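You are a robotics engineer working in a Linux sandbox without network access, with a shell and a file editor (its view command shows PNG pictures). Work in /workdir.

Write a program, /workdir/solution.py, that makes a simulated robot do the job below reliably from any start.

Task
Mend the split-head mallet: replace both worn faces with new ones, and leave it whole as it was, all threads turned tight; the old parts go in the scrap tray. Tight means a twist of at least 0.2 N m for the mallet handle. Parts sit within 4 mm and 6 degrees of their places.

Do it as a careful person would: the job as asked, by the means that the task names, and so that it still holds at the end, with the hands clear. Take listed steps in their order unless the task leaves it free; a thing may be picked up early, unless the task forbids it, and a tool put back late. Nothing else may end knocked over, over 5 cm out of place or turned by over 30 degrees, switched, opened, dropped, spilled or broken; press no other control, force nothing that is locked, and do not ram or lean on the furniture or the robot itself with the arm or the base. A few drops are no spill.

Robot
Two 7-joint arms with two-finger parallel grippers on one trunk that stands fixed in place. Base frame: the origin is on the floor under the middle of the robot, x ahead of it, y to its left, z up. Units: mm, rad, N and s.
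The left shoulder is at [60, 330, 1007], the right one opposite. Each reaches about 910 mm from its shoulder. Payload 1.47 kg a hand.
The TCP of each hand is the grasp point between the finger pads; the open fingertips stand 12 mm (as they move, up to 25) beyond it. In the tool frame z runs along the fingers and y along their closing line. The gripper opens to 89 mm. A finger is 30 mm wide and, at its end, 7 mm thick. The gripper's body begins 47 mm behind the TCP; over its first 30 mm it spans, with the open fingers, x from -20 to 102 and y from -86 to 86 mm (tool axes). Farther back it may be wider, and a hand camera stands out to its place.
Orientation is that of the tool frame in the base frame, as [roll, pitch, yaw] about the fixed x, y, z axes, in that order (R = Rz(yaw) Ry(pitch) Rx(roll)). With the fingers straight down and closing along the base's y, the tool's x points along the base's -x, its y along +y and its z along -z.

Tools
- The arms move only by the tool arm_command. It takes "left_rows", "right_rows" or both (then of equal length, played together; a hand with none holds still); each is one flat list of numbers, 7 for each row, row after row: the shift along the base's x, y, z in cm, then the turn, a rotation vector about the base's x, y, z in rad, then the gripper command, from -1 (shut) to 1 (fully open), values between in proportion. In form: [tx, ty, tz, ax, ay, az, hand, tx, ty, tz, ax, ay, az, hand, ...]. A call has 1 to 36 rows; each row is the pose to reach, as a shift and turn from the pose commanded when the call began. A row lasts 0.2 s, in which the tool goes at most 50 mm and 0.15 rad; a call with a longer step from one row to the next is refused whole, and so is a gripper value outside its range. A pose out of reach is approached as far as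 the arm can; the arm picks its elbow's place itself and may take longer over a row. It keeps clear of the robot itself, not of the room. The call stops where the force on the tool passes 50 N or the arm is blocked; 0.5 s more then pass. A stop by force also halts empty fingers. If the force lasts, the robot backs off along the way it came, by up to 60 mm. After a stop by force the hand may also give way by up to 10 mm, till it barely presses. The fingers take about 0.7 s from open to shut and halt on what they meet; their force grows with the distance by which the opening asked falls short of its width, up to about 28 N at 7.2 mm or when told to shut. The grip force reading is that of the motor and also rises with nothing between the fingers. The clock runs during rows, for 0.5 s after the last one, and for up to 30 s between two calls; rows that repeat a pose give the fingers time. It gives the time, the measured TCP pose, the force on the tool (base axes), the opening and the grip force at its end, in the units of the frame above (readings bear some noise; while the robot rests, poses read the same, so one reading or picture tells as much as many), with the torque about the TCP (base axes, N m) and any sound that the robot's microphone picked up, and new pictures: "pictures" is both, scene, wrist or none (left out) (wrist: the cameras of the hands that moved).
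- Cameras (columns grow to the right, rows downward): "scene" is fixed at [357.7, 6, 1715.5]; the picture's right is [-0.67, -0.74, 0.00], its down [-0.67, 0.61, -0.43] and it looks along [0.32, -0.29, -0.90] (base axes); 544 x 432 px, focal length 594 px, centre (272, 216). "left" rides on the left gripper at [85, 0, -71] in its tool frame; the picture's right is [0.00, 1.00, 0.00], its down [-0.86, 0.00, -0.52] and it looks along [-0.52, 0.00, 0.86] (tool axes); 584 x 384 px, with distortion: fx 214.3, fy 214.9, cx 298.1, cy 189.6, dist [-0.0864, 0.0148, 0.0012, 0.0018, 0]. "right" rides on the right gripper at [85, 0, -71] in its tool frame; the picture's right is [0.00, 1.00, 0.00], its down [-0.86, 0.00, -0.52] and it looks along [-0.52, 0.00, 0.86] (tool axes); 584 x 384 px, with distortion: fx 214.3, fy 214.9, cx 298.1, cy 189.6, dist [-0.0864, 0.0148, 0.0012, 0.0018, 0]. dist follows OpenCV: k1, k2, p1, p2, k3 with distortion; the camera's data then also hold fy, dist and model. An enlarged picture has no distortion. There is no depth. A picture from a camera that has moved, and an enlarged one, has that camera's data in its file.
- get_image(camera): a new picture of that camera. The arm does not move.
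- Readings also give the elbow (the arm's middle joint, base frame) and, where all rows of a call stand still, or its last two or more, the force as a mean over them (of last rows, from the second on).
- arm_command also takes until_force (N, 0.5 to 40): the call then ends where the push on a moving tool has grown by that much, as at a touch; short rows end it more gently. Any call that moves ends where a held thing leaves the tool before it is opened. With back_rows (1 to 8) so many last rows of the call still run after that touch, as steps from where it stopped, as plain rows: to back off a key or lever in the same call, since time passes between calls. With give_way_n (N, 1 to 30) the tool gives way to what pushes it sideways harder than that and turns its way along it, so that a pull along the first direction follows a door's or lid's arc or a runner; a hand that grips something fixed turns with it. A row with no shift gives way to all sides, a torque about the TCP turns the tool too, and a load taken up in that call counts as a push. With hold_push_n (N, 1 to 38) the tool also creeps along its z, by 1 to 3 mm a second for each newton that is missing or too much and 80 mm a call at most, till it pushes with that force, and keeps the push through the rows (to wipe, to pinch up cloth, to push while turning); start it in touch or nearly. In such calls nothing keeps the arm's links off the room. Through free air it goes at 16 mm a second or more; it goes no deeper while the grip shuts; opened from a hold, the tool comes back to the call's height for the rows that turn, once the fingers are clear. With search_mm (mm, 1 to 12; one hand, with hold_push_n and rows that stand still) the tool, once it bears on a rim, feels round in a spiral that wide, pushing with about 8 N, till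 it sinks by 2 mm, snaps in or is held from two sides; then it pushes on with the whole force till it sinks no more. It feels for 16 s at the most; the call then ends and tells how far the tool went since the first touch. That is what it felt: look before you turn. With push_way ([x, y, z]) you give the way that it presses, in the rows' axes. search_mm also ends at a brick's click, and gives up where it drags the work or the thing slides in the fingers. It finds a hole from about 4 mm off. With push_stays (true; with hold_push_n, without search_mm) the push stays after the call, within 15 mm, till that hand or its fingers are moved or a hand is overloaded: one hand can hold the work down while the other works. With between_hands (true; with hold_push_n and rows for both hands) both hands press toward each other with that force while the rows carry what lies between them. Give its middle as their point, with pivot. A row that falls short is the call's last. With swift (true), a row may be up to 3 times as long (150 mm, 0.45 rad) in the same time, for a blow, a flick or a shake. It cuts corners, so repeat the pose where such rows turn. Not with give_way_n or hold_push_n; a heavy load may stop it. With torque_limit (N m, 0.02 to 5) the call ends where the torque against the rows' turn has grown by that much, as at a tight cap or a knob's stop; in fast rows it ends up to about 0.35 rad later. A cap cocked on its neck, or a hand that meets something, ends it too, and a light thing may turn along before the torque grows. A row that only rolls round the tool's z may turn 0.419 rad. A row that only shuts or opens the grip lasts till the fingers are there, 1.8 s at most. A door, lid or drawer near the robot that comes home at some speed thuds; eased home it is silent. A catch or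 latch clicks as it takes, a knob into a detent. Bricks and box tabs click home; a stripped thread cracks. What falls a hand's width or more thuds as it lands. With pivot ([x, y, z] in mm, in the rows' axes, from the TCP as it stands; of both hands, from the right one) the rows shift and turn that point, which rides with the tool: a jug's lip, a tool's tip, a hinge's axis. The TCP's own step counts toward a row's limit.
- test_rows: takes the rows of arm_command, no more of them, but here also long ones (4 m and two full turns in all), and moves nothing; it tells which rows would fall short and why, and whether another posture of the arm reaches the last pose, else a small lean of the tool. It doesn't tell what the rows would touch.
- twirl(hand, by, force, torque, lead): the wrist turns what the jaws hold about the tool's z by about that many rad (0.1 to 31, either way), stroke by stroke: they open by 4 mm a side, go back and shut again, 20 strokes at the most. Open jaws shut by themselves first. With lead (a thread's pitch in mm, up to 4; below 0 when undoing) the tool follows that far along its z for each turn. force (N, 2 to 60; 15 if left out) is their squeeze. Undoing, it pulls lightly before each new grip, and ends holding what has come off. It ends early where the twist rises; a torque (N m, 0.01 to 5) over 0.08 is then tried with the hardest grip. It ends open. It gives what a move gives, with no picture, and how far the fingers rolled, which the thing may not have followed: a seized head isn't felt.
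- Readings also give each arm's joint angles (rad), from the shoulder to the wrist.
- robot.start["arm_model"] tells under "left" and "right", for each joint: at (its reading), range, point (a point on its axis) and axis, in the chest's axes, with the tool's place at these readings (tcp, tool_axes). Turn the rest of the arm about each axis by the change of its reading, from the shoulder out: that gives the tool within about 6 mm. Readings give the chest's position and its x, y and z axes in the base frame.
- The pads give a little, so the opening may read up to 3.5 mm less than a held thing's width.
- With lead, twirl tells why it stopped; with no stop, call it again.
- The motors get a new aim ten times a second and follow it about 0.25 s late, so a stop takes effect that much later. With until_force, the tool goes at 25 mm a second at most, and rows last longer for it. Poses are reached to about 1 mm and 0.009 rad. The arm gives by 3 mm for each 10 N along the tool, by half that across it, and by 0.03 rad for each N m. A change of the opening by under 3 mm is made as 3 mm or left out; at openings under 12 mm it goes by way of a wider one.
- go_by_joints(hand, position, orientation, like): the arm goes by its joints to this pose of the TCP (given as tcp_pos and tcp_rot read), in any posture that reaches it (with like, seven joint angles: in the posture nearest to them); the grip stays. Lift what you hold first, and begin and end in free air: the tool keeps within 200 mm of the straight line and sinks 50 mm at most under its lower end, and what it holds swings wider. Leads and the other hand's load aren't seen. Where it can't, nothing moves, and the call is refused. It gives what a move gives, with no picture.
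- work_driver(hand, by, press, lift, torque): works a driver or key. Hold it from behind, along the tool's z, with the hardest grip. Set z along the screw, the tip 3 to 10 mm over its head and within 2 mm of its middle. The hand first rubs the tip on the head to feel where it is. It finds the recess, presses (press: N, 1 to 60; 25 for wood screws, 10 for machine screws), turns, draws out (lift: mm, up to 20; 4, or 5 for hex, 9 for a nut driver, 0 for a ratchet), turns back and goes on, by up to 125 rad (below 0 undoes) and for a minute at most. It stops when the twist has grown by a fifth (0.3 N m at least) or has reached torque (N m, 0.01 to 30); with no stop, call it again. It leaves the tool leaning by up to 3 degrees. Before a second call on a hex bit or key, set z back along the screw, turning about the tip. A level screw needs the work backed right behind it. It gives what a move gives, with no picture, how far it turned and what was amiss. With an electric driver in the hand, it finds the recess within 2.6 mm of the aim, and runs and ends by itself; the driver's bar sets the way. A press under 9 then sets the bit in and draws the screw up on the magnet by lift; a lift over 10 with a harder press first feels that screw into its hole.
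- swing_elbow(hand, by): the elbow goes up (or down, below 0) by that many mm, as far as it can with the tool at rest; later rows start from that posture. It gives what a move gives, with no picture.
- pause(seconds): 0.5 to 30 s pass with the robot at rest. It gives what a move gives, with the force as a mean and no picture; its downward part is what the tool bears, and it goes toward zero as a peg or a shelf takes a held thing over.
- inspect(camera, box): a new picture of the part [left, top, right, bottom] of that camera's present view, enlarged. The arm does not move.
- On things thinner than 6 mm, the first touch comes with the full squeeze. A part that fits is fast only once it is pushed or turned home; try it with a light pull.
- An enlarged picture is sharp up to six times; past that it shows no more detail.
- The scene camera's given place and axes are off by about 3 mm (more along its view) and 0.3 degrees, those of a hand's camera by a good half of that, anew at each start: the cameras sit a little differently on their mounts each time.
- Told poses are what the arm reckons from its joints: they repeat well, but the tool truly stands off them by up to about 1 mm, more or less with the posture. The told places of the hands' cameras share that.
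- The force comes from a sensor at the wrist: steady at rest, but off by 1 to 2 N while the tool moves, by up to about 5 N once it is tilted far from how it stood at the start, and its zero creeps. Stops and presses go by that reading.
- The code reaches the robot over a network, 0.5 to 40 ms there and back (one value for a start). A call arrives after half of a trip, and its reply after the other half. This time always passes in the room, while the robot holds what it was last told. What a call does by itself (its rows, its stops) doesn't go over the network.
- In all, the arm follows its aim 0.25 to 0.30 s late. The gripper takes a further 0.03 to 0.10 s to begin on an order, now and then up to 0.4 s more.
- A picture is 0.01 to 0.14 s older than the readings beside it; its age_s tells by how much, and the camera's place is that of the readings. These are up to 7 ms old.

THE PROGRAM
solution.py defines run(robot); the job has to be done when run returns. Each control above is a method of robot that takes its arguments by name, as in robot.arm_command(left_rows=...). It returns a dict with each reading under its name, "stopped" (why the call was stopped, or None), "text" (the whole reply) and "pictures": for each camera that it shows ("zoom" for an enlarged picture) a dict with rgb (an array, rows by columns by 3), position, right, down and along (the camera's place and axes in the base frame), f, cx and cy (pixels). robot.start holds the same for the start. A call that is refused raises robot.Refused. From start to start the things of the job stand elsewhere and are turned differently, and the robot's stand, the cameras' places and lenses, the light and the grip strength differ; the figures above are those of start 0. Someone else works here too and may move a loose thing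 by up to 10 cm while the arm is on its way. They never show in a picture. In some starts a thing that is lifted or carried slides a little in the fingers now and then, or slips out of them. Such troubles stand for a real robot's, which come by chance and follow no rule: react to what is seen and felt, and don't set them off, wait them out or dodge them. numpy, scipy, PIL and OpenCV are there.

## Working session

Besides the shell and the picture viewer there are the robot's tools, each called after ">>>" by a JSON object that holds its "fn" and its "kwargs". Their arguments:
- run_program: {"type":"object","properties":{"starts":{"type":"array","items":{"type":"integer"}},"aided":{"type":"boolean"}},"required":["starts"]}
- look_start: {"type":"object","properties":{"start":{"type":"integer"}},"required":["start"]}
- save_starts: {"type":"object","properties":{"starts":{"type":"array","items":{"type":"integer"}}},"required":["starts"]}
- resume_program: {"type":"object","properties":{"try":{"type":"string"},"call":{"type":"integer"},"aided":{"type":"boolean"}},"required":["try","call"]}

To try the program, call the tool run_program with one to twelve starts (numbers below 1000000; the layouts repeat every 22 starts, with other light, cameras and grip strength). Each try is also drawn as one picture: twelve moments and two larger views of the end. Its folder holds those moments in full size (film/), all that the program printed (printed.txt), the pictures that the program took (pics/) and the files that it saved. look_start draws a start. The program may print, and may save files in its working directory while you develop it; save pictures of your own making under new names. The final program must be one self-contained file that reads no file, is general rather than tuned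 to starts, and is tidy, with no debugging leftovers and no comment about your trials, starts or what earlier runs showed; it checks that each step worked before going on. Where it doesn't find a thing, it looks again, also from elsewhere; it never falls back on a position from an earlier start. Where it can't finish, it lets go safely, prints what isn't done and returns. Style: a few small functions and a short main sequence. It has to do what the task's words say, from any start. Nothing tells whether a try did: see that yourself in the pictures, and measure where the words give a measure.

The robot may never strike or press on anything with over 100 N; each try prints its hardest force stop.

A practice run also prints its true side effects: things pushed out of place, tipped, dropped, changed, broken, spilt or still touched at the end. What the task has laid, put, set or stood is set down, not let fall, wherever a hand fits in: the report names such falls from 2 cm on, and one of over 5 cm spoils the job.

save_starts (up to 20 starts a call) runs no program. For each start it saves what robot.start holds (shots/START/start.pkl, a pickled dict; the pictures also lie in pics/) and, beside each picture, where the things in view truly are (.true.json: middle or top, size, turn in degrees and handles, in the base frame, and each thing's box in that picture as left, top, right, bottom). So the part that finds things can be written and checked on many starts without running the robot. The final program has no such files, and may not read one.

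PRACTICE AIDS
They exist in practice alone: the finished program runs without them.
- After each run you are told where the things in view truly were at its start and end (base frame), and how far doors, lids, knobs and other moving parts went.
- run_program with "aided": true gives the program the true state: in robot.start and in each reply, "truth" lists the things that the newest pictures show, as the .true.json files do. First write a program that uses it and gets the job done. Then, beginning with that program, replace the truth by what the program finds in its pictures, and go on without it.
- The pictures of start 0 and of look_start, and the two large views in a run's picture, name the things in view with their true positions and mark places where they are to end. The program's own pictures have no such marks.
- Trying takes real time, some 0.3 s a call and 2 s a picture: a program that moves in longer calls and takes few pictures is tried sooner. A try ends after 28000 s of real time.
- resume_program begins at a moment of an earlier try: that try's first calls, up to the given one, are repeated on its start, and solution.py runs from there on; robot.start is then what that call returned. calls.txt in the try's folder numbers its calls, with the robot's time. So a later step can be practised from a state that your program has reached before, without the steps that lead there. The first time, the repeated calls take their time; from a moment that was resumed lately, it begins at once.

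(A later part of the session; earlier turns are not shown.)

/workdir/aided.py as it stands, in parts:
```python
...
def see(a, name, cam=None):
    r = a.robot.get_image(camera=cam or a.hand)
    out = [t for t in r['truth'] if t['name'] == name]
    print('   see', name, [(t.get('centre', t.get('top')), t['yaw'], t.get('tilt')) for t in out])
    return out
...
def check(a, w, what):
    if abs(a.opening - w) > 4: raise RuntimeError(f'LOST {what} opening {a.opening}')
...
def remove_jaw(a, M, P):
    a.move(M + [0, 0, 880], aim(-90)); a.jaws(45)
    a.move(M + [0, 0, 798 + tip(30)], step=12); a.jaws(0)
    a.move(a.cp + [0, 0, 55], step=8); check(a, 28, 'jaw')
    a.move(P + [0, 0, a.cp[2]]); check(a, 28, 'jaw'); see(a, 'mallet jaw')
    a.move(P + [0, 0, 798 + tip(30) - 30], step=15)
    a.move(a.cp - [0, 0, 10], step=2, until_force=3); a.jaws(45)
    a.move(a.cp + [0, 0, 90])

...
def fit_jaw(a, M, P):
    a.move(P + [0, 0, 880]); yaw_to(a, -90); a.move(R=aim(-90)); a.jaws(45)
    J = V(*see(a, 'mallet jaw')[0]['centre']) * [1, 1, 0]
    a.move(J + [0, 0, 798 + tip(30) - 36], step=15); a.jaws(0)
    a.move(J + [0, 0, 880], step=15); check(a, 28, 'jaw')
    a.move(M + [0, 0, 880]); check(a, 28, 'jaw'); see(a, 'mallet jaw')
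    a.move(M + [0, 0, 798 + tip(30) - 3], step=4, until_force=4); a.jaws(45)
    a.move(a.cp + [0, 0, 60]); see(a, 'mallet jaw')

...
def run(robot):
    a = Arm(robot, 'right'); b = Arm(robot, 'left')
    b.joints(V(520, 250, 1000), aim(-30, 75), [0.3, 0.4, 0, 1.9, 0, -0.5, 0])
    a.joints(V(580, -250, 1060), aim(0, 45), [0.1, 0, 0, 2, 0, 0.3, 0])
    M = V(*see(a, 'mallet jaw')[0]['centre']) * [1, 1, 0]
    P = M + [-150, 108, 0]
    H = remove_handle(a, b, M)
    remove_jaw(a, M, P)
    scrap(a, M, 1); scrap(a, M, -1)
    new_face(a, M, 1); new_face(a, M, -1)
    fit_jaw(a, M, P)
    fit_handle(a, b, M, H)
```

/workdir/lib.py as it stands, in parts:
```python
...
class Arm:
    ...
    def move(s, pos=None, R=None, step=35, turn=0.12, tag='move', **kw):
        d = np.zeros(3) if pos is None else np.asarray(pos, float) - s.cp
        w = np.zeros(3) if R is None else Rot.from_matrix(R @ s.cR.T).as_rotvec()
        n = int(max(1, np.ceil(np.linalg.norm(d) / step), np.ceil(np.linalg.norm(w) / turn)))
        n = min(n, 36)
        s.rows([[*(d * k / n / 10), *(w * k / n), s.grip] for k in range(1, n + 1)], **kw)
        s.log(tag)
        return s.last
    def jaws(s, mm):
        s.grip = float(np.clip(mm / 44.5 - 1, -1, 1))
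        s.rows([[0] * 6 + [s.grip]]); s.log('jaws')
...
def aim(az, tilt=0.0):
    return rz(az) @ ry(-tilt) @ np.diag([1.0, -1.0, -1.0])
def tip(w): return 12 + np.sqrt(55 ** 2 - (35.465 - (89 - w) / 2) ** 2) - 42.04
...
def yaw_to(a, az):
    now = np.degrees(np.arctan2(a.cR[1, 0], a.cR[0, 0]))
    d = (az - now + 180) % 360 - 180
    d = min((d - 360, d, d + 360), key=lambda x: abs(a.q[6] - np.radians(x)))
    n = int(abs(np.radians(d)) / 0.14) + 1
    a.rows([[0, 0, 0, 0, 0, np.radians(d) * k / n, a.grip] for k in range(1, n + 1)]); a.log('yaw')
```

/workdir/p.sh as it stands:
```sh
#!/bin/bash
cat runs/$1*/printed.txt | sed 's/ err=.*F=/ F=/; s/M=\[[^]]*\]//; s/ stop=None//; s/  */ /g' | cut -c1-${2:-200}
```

```bash
cd /workdir; ./p.sh 010 170 | sed 's/stop=stopped in row/STOP/; s/(right hand): the force.*/force/' | sed -n '28,175p'
```

```text
[l move] t=165.2 pos=[560.8 309.4 883. ] F=[-2.3 0.9 -1. ] open=23.7 gf=28.0 q=[-0.28 0.59 0.11 2.64 -0.44 -1.36 -0.09]
 see mallet handle [([561.0, 309.0, 937.0], -17.0, 1)]
[r move] t=167.5 pos=[ 704.7 -130.3 879.9] F=[-0.2 -0.2 -0.1] open=59.6 gf=0.1 q=[ 0.37 0.83 -0.13 1.08 0.1 1.24 1.83]
[r jaws] t=168.5 pos=[ 704.9 -130.3 880.8] F=[-0.4 0. 0.5] open=45.5 gf=0.1 q=[ 0.37 0.83 -0.13 1.08 0.1 1.24 1.82]
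[r move] t=170.0 pos=[ 704.9 -130.4 823.7] F=[-0.4 -0.3 0.2] open=45.5 gf=0.0 q=[ 0.38 0.88 -0.12 1.16 0.11 1.11 1.82]
[r jaws] t=171.2 pos=[ 704.8 -130.5 823.5] F=[-0.3 -0.2 0.2] open=28.1 gf=28.2 q=[ 0.38 0.88 -0.12 1.16 0.11 1.11 1.82]
[r move] t=173.1 pos=[ 705.3 -131.4 878.1] F=[-0.4 0.2 -2.3] open=28.1 gf=27.9 q=[ 0.37 0.83 -0.13 1.09 0.1 1.23 1.82]
[r move] t=175.0 pos=[554.5 -22.7 878.2] F=[-0.1 0. -2.5] open=28.1 gf=28.7 q=[ 0.64 0.46 -0.1 1.69 0.06 1. 2.09]
 see mallet jaw [([554.0, -22.0, 847.0], -85.0, 0)]
[r move] t=176.8 pos=[555.1 -22.4 793.5] F=[-0.3 0.1 -2. ] open=28.1 gf=28.2 q=[ 0.64 0.59 -0.09 1.75 0.08 0.81 2.08]
[r move] t=178.3 pos=[555. -22.3 788. ] F=[-0.7 -0.5 -2. ] open=28.1 gf=28.0 q=[ 0.64 0.6 -0.09 1.75 0.08 0.8 2.08] STOP 5 force
[r jaws] t=179.3 pos=[555.1 -22.2 788.1] F=[-0.5 -0.5 0.1] open=44.4 gf=0.0 q=[ 0.64 0.6 -0.09 1.75 0.08 0.8 2.08]
[r move] t=180.6 pos=[555.4 -22.3 877.8] F=[-0.7 0. 0. ] open=44.4 gf=0.0 q=[ 0.65 0.46 -0.11 1.68 0.06 1. 2.09]
[r move] t=182.1 pos=[705.2 -74.7 882.8] F=[-0.5 0.1 0.8] open=44.4 gf=0.1 q=[ 0.43 0.94 -0.12 0.87 0.11 1.33 1.9 ]
[r yaw] t=187.3 pos=[705.1 -75.4 882.6] F=[-0.1 -0.5 0.4] open=44.4 gf=0.0 q=[ 0.21 0.95 0.36 0.89 -0.3 1.34 -1.08]
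[r move] t=188.0 pos=[705.2 -75.1 883.1] F=[-0.4 0. 0.4] open=44.4 gf=0.1 q=[ 0.21 0.95 0.36 0.89 -0.3 1.34 -1.08]
[r jaws] t=189.0 pos=[705.2 -75.1 882.2] F=[-0.2 0.1 0.2] open=49.7 gf=0.1 q=[ 0.21 0.95 0.36 0.89 -0.3 1.33 -1.08]
[r move] t=190.7 pos=[705.6 -75.3 793.3] F=[-0.3 -0.2 0.6] open=49.7 gf=0.1 q=[ 0.2 1.03 0.34 1.01 -0.32 1.14 -1.06]
[r jaws] t=191.8 pos=[705. -75.1 792.6] F=[-0.2 0.2 0.4] open=37.5 gf=27.7 q=[ 0.2 1.03 0.34 1.01 -0.32 1.14 -1.06]
[r move] t=193.6 pos=[704.7 -72.7 861.6] F=[-0.6 -0.2 -0.5] open=37.5 gf=28.6 q=[ 0.21 0.97 0.35 0.93 -0.3 1.29 -1.07]
 see worn face [([704.0, -93.0, 845.0], 4.0, 90), ([706.0, -165.0, 776.0], 1.0, 90)]
[r move] t=196.4 pos=[645.1 -20.5 870.3] F=[-1.2 0. -0.3] open=37.5 gf=27.6 q=[ 0.36 0.57 0.17 1.62 -0.2 0.7 0.27]
 see scrap [([646.0, 59.0, 744.0], -50.0, None)]
[r move] t=199.4 pos=[632.2 69.1 849.5] F=[-0.4 0.1 -0.3] open=37.5 gf=28.7 q=[ 0.64 0.72 -0.04 1.45 0.03 0.72 1.47]
 see worn face [([623.0, 87.0, 833.0], 32.0, 92), ([706.0, -165.0, 776.0], 1.0, 90)]
[r move] t=200.9 pos=[631.8 68.9 787.8] F=[-0.3 0.1 -0.4] open=37.5 gf=27.6 q=[ 0.64 0.81 -0.04 1.47 0.04 0.59 1.46]
[r move] t=202.7 pos=[632.1 68.9 779.7] F=[-0.3 0. 1.1] open=37.5 gf=28.4 q=[ 0.64 0.83 -0.04 1.47 0.04 0.58 1.46] STOP 6 force
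[r jaws] t=203.7 pos=[632. 68.8 779.5] F=[-0.4 0. 0.6] open=44.4 gf=0.1 q=[ 0.64 0.83 -0.04 1.47 0.04 0.58 1.46]
[r move] t=204.9 pos=[632. 68.4 870.4] F=[-0.5 0.1 0.5] open=44.4 gf=0.1 q=[ 0.65 0.69 -0.05 1.43 0.04 0.76 1.46]
 see worn face [([622.0, 86.0, 763.0], 40.0, 90), ([706.0, -165.0, 776.0], 1.0, 90)]
[r move] t=207.9 pos=[ 705.1 -183.9 882.9] F=[-0.5 0.1 0.3] open=44.4 gf=0.2 q=[ 0.23 0.56 -0.04 1.59 0.17 0.75 0.96]
[r yaw] t=209.4 pos=[ 705.1 -183.9 883.8] F=[-0.9 0.1 0. ] open=44.4 gf=0.0 q=[ 0.48 0.57 -0.29 1.6 0.09 0.74 1.77]
[r move] t=211.4 pos=[ 705.3 -185.6 883.6] F=[-0.5 0.1 0.4] open=44.4 gf=0.1 q=[ 0.37 0.77 -0.23 1.19 0.17 1.21 1.71]
[r jaws] t=212.3 pos=[ 705.3 -185.6 883.6] F=[-0.5 0.1 0.4] open=50.4 gf=0.0 q=[ 0.37 0.77 -0.23 1.19 0.17 1.21 1.71]
[r move] t=214.1 pos=[ 704.8 -185. 793.3] F=[-0.3 0. 0.3] open=50.4 gf=0.0 q=[ 0.36 0.87 -0.21 1.28 0.19 1.02 1.7 ]
[r jaws] t=215.5 pos=[ 704.8 -185.2 793.1] F=[-0.9 0.1 0.3] open=37.5 gf=27.5 q=[ 0.36 0.87 -0.21 1.28 0.19 1.02 1.7 ]
[r move] t=217.3 pos=[ 704.6 -187.2 863.2] F=[-0.6 -0.3 0.2] open=37.5 gf=28.7 q=[ 0.37 0.78 -0.23 1.23 0.17 1.16 1.71]
 see worn face [([622.0, 86.0, 763.0], 40.0, 90), ([704.0, -167.0, 846.0], -18.0, 90)]
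[r move] t=221.2 pos=[644.9 -21.3 869.5] F=[-0.8 -0.1 -0.6] open=37.5 gf=27.3 q=[ 0.39 0.57 0.13 1.63 -0.17 0.69 0.26]
 see scrap [([646.0, 59.0, 744.0], -50.0, None)]
[r move] t=224.0 pos=[664.6 29.2 849.8] F=[-0.8 -0.1 -0.3] open=37.5 gf=27.8 q=[ 0.59 0.74 -0.07 1.4 0.08 0.74 1.36]
 see worn face [([622.0, 86.0, 763.0], 40.0, 90), ([655.0, 47.0, 832.0], 33.0, 88)]
[r move] t=225.6 pos=[665. 29.1 788.6] F=[-0.7 0.3 0.1] open=37.5 gf=28.0 q=[ 0.58 0.84 -0.06 1.42 0.09 0.62 1.35]
[r move] t=227.2 pos=[665. 29.2 780.5] F=[-0.8 0. 0.8] open=37.5 gf=28.2 q=[ 0.58 0.85 -0.06 1.42 0.09 0.61 1.35] STOP 6 force
[r jaws] t=228.2 pos=[665. 29.1 780.4] F=[-0.9 0. 0.5] open=43.2 gf=0.1 q=[ 0.58 0.85 -0.06 1.42 0.09 0.61 1.35]
[r move] t=229.5 pos=[664.6 29.6 871. ] F=[-0.6 -0.1 0.6] open=43.7 gf=0.0 q=[ 0.59 0.71 -0.08 1.38 0.08 0.79 1.36]
 see worn face [([622.0, 86.0, 763.0], 40.0, 90), ([656.0, 46.0, 763.0], 40.0, 90)]
[r joints] t=231.4 pos=[ 579.4 -250.7 1060.2] F=[-1.2 0.1 0.8] open=43.2 gf=0.2 q=[ 0. -0.28 0.14 2.42 -0.29 0.24 0.41]
 see new face [([700.0, -354.0, 757.0], 141.0, 0), ([663.0, -238.0, 757.0], 57.0, 0)]
[r jaws] t=232.3 pos=[ 579.9 -250.1 1059.8] F=[-0.8 0.2 0.5] open=51.3 gf=0.0 q=[ 0. -0.28 0.14 2.41 -0.29 0.24 0.41]
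[r joints] t=234.4 pos=[ 619.9 -244.1 876. ] F=[-1.3 0.5 0.4] open=51.3 gf=0.0 q=[ 0.16 0.49 -0.01 2.5 -0.01 -0.99 0.01]
 see new face [([700.0, -354.0, 757.0], 141.0, 0), ([663.0, -238.0, 757.0], 57.0, 0)]
[r move] t=235.4 pos=[ 649.9 -240.2 815.3] F=[-1.3 0.8 0.2] open=51.3 gf=0.0 q=[ 0.13 0.74 0.02 2.32 -0. -1.06 -0.01]
[r move] t=236.5 pos=[ 649.7 -240.5 785.4] F=[-1.7 0.4 0.4] open=51.3 gf=0.1 q=[ 0.13 0.85 0.02 2.27 -0. -1.11 -0.01]
[r jaws] t=238.0 pos=[ 649.8 -240.6 785.6] F=[-1.8 0.4 0.5] open=38.0 gf=27.5 q=[ 0.13 0.85 0.02 2.27 -0. -1.11 -0.01]
 see new face [([700.0, -354.0, 757.0], 141.0, 0), ([663.0, -238.0, 757.0], 57.0, 0)]
[r move] t=240.0 pos=[ 620.1 -244.9 885.3] F=[-1.3 0.6 -0.3] open=38.0 gf=28.0 q=[ 0.13 0.46 0.02 2.51 0. -0.96 -0.01]
 see new face [([700.0, -354.0, 757.0], 141.0, 0), ([633.0, -242.0, 852.0], 58.0, 2)]
[r joints] t=243.6 pos=[702.1 -63.1 879.1] F=[-1.3 0.3 -0.6] open=38.0 gf=28.3 q=[ 0.7 1.03 -0.34 0.83 -0.19 1.36 -0.97]
 see new face [([700.0, -354.0, 757.0], 141.0, 0), ([704.0, -96.0, 865.0], 178.0, 90)]
[r move] t=245.0 pos=[702.6 -61.2 802.6] F=[-0.5 0.2 0.5] open=38.0 gf=28.1 q=[ 0.7 1.1 -0.33 0.92 -0.2 1.21 -0.91]
 see new face [([700.0, -354.0, 757.0], 141.0, 0), ([705.0, -94.0, 788.0], 178.0, 89)]
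[r move] t=246.3 pos=[702.3 -61.1 791.8] F=[-1.2 0.6 -0.1] open=38.0 gf=27.8 q=[ 0.7 1.11 -0.33 0.92 -0.2 1.19 -0.9 ]
[r move] t=247.6 pos=[702. -62.5 791. ] F=[-1. 1.5 -0.5] open=38.0 gf=27.6 q=[ 0.7 1.11 -0.32 0.94 -0.2 1.18 -0.9 ] STOP 4 force
[r move] t=248.9 pos=[702.5 -62.6 789.8] F=[-1. 1. 0.6] open=38.0 gf=27.3 q=[ 0.7 1.11 -0.32 0.93 -0.2 1.18 -0.9 ] STOP 4 force
 see new face [([700.0, -354.0, 757.0], 141.0, 0), ([705.0, -95.0, 776.0], 178.0, 89)]
[r jaws] t=249.9 pos=[702.5 -62.6 789.7] F=[-0.8 0.6 0. ] open=47.6 gf=0.0 q=[ 0.7 1.11 -0.32 0.93 -0.2 1.18 -0.9 ]
[r move] t=252.0 pos=[702.6 -52.8 879.7] F=[-1.2 0.6 0.1] open=47.6 gf=0.0 q=[ 0.69 1.06 -0.32 0.76 -0.2 1.4 -0.96]
 see new face [([700.0, -354.0, 757.0], 141.0, 0), ([705.0, -95.0, 776.0], 180.0, 90)]
 see mallet crown [([705.0, -130.0, 787.0], -90.0, 0)]
[r joints] t=254.6 pos=[ 579.9 -250.5 1060.2] F=[-1.5 0.3 0.4] open=47.6 gf=0.0 q=[ 0.01 -0.28 0.14 2.42 -0.3 0.23 0.42]
 see new face [([700.0, -354.0, 757.0], 141.0, 0), ([705.0, -95.0, 776.0], 180.0, 90)]
[r jaws] t=255.3 pos=[ 579.9 -250.5 1060.1] F=[-1.7 0.3 0.4] open=51.5 gf=0.1 q=[ 0.01 -0.28 0.14 2.42 -0.3 0.23 0.42]
[r joints] t=257.4 pos=[ 656.9 -353.3 875.6] F=[-1.6 0.7 0.5] open=51.5 gf=0.0 q=[ 0. 0.54 -0.05 2.4 -0.02 -0.93 0.04]
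 see new face [([700.0, -354.0, 757.0], 141.0, 0), ([705.0, -95.0, 776.0], 180.0, 90)]
[r move] t=258.3 pos=[ 686.2 -352.4 816.1] F=[-1.2 0.6 0.3] open=51.5 gf=0.1 q=[ 0. 0.78 -0.04 2.21 -0.01 -0.99 0.04]
[r move] t=259.5 pos=[ 686. -352.8 786. ] F=[-1.3 0.7 0.2] open=51.5 gf=0.1 q=[ 0. 0.88 -0.04 2.16 -0.01 -1.03 0.04]
[r jaws] t=261.0 pos=[ 686. -352.4 785.8] F=[-1.3 0.5 0.1] open=37.5 gf=27.8 q=[ 0.01 0.88 -0.04 2.16 0.01 -1.03 0.03]
 see new face [([700.0, -353.0, 757.0], 141.0, 0), ([705.0, -95.0, 776.0], 180.0, 90)]
[r move] t=263.0 pos=[ 655.4 -351.7 885.9] F=[-1.4 0.7 -0.7] open=37.5 gf=27.5 q=[ 0.01 0.51 -0.05 2.41 0. -0.91 0.02]
 see new face [([669.0, -352.0, 857.0], 141.0, 0), ([705.0, -95.0, 776.0], 180.0, 90)]
[r joints] t=266.6 pos=[ 702.2 -198.3 879.4] F=[-0.2 -0.1 0.2] open=37.5 gf=27.4 q=[ 0.31 0.58 -0.28 1.6 0.78 0.88 1.14]
 see new face [([705.0, -169.0, 865.0], 0.0, 90), ([705.0, -95.0, 776.0], 180.0, 90)]
[r move] t=268.1 pos=[ 701.8 -197.6 800.4] F=[-1. 0.2 0.3] open=37.5 gf=27.6 q=[ 0.28 0.71 -0.22 1.62 0.87 0.75 1.03]
 see new face [([704.0, -169.0, 786.0], 0.0, 90), ([705.0, -95.0, 776.0], 180.0, 90)]
[r move] t=269.5 pos=[ 702.4 -196.9 791. ] F=[-1.3 0.1 0.1] open=37.5 gf=27.5 q=[ 0.28 0.73 -0.21 1.62 0.87 0.74 1.02]
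[r move] t=271.1 pos=[ 702. -193.5 790.6] F=[-1. -1.5 0.2] open=37.5 gf=27.4 q=[ 0.28 0.73 -0.21 1.62 0.87 0.73 1.02] STOP 4 force
[r move] t=272.3 pos=[ 702. -193.4 790.1] F=[-0.8 -0.8 0.7] open=37.5 gf=27.1 q=[ 0.28 0.73 -0.21 1.62 0.88 0.73 1.02] STOP 3 force
 see new face [([705.0, -165.0, 776.0], 0.0, 90), ([704.0, -94.0, 776.0], -180.0, 90)]
[r jaws] t=273.2 pos=[ 702. -193.4 790. ] F=[-0.8 -0.2 0.3] open=48.3 gf=0.0 q=[ 0.28 0.73 -0.21 1.62 0.88 0.73 1.02]
[r move] t=275.2 pos=[ 702.3 -203. 880. ] F=[-0.8 0.3 0.7] open=48.3 gf=0.0 q=[ 0.3 0.58 -0.27 1.6 0.76 0.88 1.14]
 see new face [([705.0, -165.0, 776.0], 0.0, 90), ([704.0, -94.0, 776.0], -180.0, 90)]
 see mallet crown [([705.0, -130.0, 787.0], -90.0, 0)]
[r move] t=277.1 pos=[555.2 -22. 880.2] F=[-0.5 0. 0.4] open=48.3 gf=0.0 q=[ 0.67 0.29 -0.16 2.07 0.72 0.5 1.45]
[r yaw] t=277.9 pos=[555.1 -22.2 880.1] F=[-0.8 -0.3 0.9] open=48.3 gf=0.0 q=[ 0.7 0.28 -0.18 2.1 0.71 0.44 1.57]
[r move] t=279.6 pos=[555.5 -22.4 880.3] F=[-0.5 0.2 0.2] open=48.3 gf=0.1 q=[ 0.85 0.48 -0.35 1.68 0.18 1.01 2.01]
[r jaws] t=280.3 pos=[555.5 -22.4 880.3] F=[-0.4 0.3 0.2] open=45.3 gf=0.1 q=[ 0.85 0.48 -0.35 1.68 0.18 1.01 2.01]
 see mallet jaw [([555.0, -21.0, 757.0], -85.0, 0)]
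[r move] t=282.3 pos=[555.2 -20.9 786.5] F=[-0.4 0.3 0.4] open=45.3 gf=0.0 q=[ 0.85 0.63 -0.34 1.74 0.27 0.81 1.96]
[r jaws] t=283.2 pos=[555.1 -20.8 786.5] F=[0.2 0.6 0.5] open=28.1 gf=28.1 q=[ 0.85 0.63 -0.34 1.74 0.27 0.81 1.96]
[r move] t=285.2 pos=[555.2 -20.7 880.3] F=[-0.8 0. -2.8] open=28.1 gf=28.1 q=[ 0.87 0.49 -0.37 1.67 0.2 1.02 2. ]
[r move] t=287.7 pos=[ 705.7 -129.3 880.9] F=[-0.8 0.4 -2.5] open=28.1 gf=27.5 q=[ 0.5 0.85 -0.36 1.07 0.28 1.26 1.75]
 see mallet jaw [([706.0, -130.0, 851.0], -85.0, 0)]
[r move] t=291.6 pos=[ 705.6 -129.3 824.8] F=[-0.2 0.1 -1.1] open=28.1 gf=28.2 q=[ 0.51 0.9 -0.34 1.15 0.29 1.13 1.74] STOP 16 force
[r jaws] t=293.4 pos=[ 704.7 -129.8 824. ] F=[-0.7 -0.3 0.3] open=44.4 gf=0.1 q=[ 0.51 0.9 -0.34 1.16 0.29 1.13 1.74]
[r move] t=294.3 pos=[ 705.5 -130.3 883.6] F=[-0.7 0.3 0.4] open=44.4 gf=0.1 q=[ 0.5 0.85 -0.35 1.07 0.27 1.26 1.75]
 see mallet jaw [([705.0, -130.0, 793.0], -88.0, 0)]
[r move] t=296.7 pos=[ 604. -111.2 1077.8] F=[-0.7 -0.1 0.2] open=44.4 gf=0.0 q=[ 0.55 0.42 -0.23 1.18 0.09 1.55 1.02]
[r jaws] t=297.8 pos=[ 604.6 -110.1 1077.4] F=[-0.9 0. 0.1] open=59.6 gf=0.1 q=[ 0.55 0.43 -0.23 1.17 0.09 1.55 1.02]
[l move] t=301.7 pos=[ 605.7 -109.3 880.8] F=[-2.1 1.1 0.3] open=23.7 gf=27.5 q=[ 0.36 0.87 0.4 1.96 0. -0.94 -0.31]
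 see mallet handle [([606.0, -110.0, 935.0], -42.0, 1)]
[r move] t=303.4 pos=[ 604.3 -110.7 1002.2] F=[-0.8 -0.1 0.4] open=59.6 gf=0.1 q=[ 0.56 0.4 -0.23 1.43 0.09 1.32 1.02]
[r jaws] t=304.6 pos=[ 604.6 -110.7 1002.2] F=[-0.1 0.8 0.4] open=26.9 gf=27.1 q=[ 0.56 0.39 -0.23 1.44 0.09 1.32 1.02]
[l jaws] t=305.7 pos=[ 605.9 -109.5 881.3] F=[-2.4 0.8 -0.1] open=59.6 gf=0.1 q=[ 0.36 0.87 0.4 1.96 -0. -0.94 -0.31]
[l move] t=307.7 pos=[530.9 -48. 907.3] F=[-2.2 1.1 0. ] open=59.6 gf=0.0 q=[ 0.28 0.64 0.43 2.37 -0.01 -1.11 -0.26]
[l move] t=310.0 pos=[519.9 249.7 997.8] F=[-2.3 0.3 -0.4] open=59.6 gf=0.0 q=[-0.37 0.09 0.11 2.74 -0.89 -1.09 0.24]
[r yaw] t=315.4 pos=[ 604.5 -110.8 1002.2] F=[-0.8 0. 0.5] open=26.9 gf=27.9 q=[ 0.24 0.39 0.19 1.43 -0.07 1.32 -2.2 ]
[r move] t=317.3 pos=[ 704.3 -130. 1001.9] F=[-0.6 0.4 0.3] open=26.9 gf=27.6 q=[ 0.25 0.9 0.15 0.6 -0.12 1.64 -2.29]
 see mallet handle [([704.0, -130.0, 934.0], 148.0, 1)]
[r move] t=319.7 pos=[ 704.8 -130.9 991.3] F=[-0.4 -0.1 0.6] open=26.9 gf=27.6 q=[ 0.24 0.87 0.16 0.7 -0.12 1.58 -2.28] STOP 9 force
 see mallet handle [([704.0, -130.0, 924.0], 148.0, 0)]
[r twirl] t=384.9 pos=[ 703.7 -130.1 985. ] F=[-0.9 -0.4 0.4] open=40.5 gf=0.1 q=[ 0.47 0.84 -0.38 0.8 0.27 1.52 2.82]

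fingers rolled: 20.944
strokes: 7
 see mallet handle [([705.0, -130.0, 918.0], 27.0, 0)]
[r twirl] t=421.7 pos=[ 704.4 -130.1 983.7] F=[-0.9 0. 0.4] open=40.5 gf=0.0 q=[ 0.37 0.86 -0.17 0.74 0.12 1.55 1.61] stop=the twist at the wrist rose to the torque asked

fingers rolled: 5.393
strokes: 4
stopped: the twist at the wrist rose to the torque asked for
 see mallet handle [([705.0, -130.0, 916.0], 62.0, 0)]
[r jaws] t=422.8 pos=[ 704.5 -130.1 983.7] F=[-1. -0.1 0.4] open=88.3 gf=0.2 q=[ 0.37 0.86 -0.17 0.74 0.12 1.55 1.61]
[r move] t=423.6 pos=[ 705.2 -129.4 984.4] F=[-1.5 0. -0.1] open=88.3 gf=0.1 q=[ 0.37 0.87 -0.17 0.71 0.12 1.57 1.61]
[r yaw] t=426.2 pos=[ 705.2 -130.1 984.9] F=[-0.8 0. 0. ] open=88.3 gf=0.2 q=[ 0.28 0.85 0.03 0.73 -0.02 1.55 0.3 ]
[r move] t=428.2 pos=[ 584.7 -129.4 990.1] F=[-1.1 0.2 -0.1] open=88.3 gf=0.0 q=[ 0.32 0.3 0.06 1.6 -0.01 1.24 0.37]
```

View /workdir/runs/010_start5/film.png

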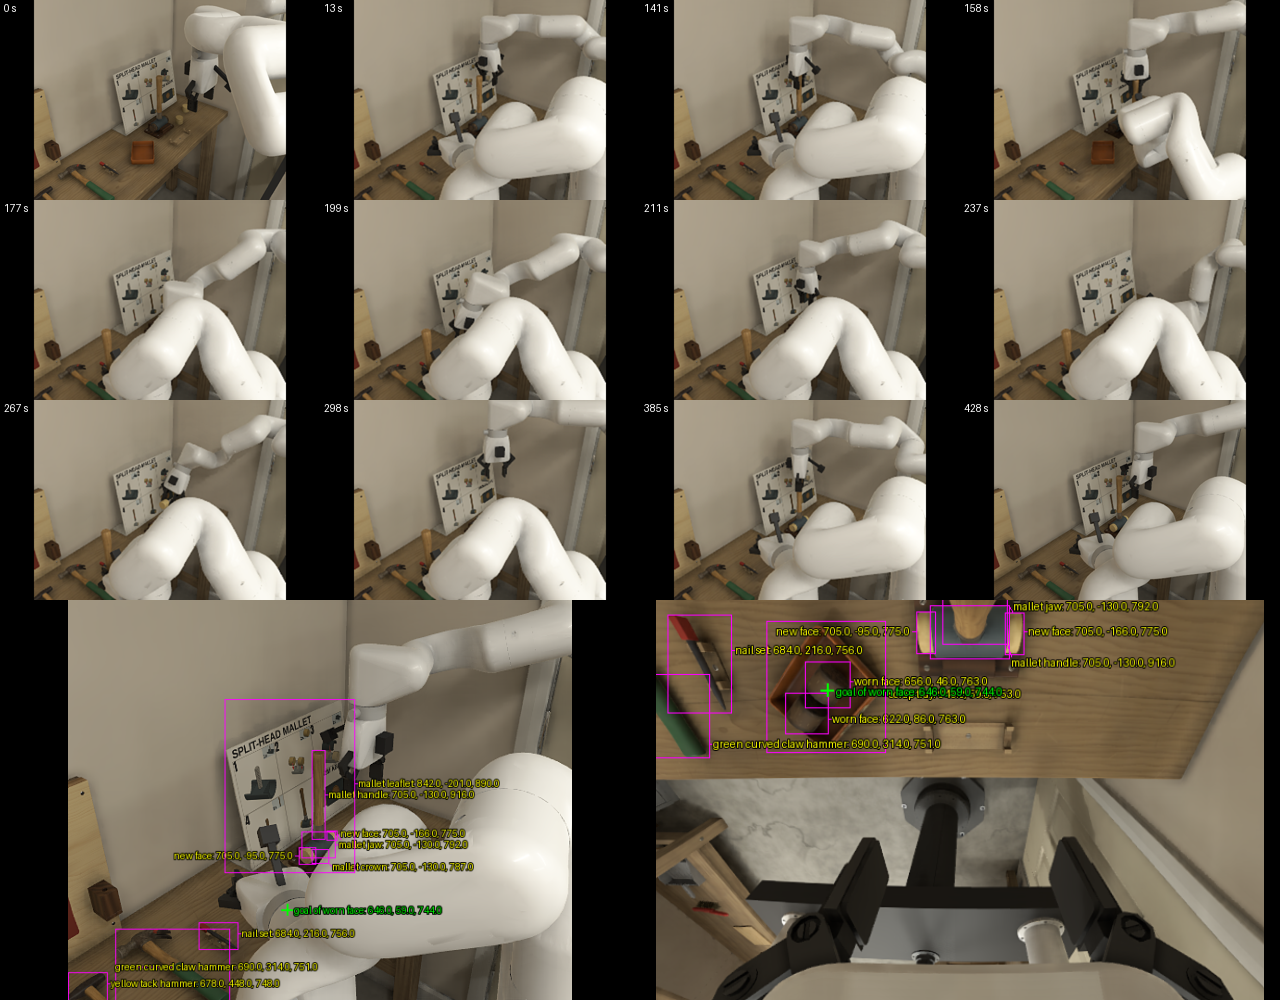

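```bash
cd /workdir; python3 - <<'EOF'
s=open('aided.py').read()
s=s.replace('''    a.move(P + [0, 0, a.cp[2]]); check(a, 28, 'jaw'); see(a, 'mallet jaw')
    a.move(P + [0, 0, 798 + tip(30) - 30], step=15)
''','''    a.move(P + [0, 0, a.cp[2]], aim(0)); check(a, 28, 'jaw'); see(a, 'mallet jaw')
    a.move(P + [0, 0, 798 + tip(30) - 26], step=15)
''')
s=s.replace('''    a.move(P + [0, 0, 880]); yaw_to(a, -90); a.move(R=aim(-90)); a.jaws(45)
''','''    a.move(P + [0, 0, 880], aim(0)); a.jaws(45)
''')
s=s.replace("tip(30) - 36]","tip(30) - 32]").replace("a.move(M + [0, 0, 880]); check","a.move(M + [0, 0, 880], aim(-90)); check").replace("[-150, 108, 0]","[-123, 0, 0]")
open('aided.py','w').write(s)
EOF
cat lib.py aided.py > solution.py
```

```text
(no output)
```

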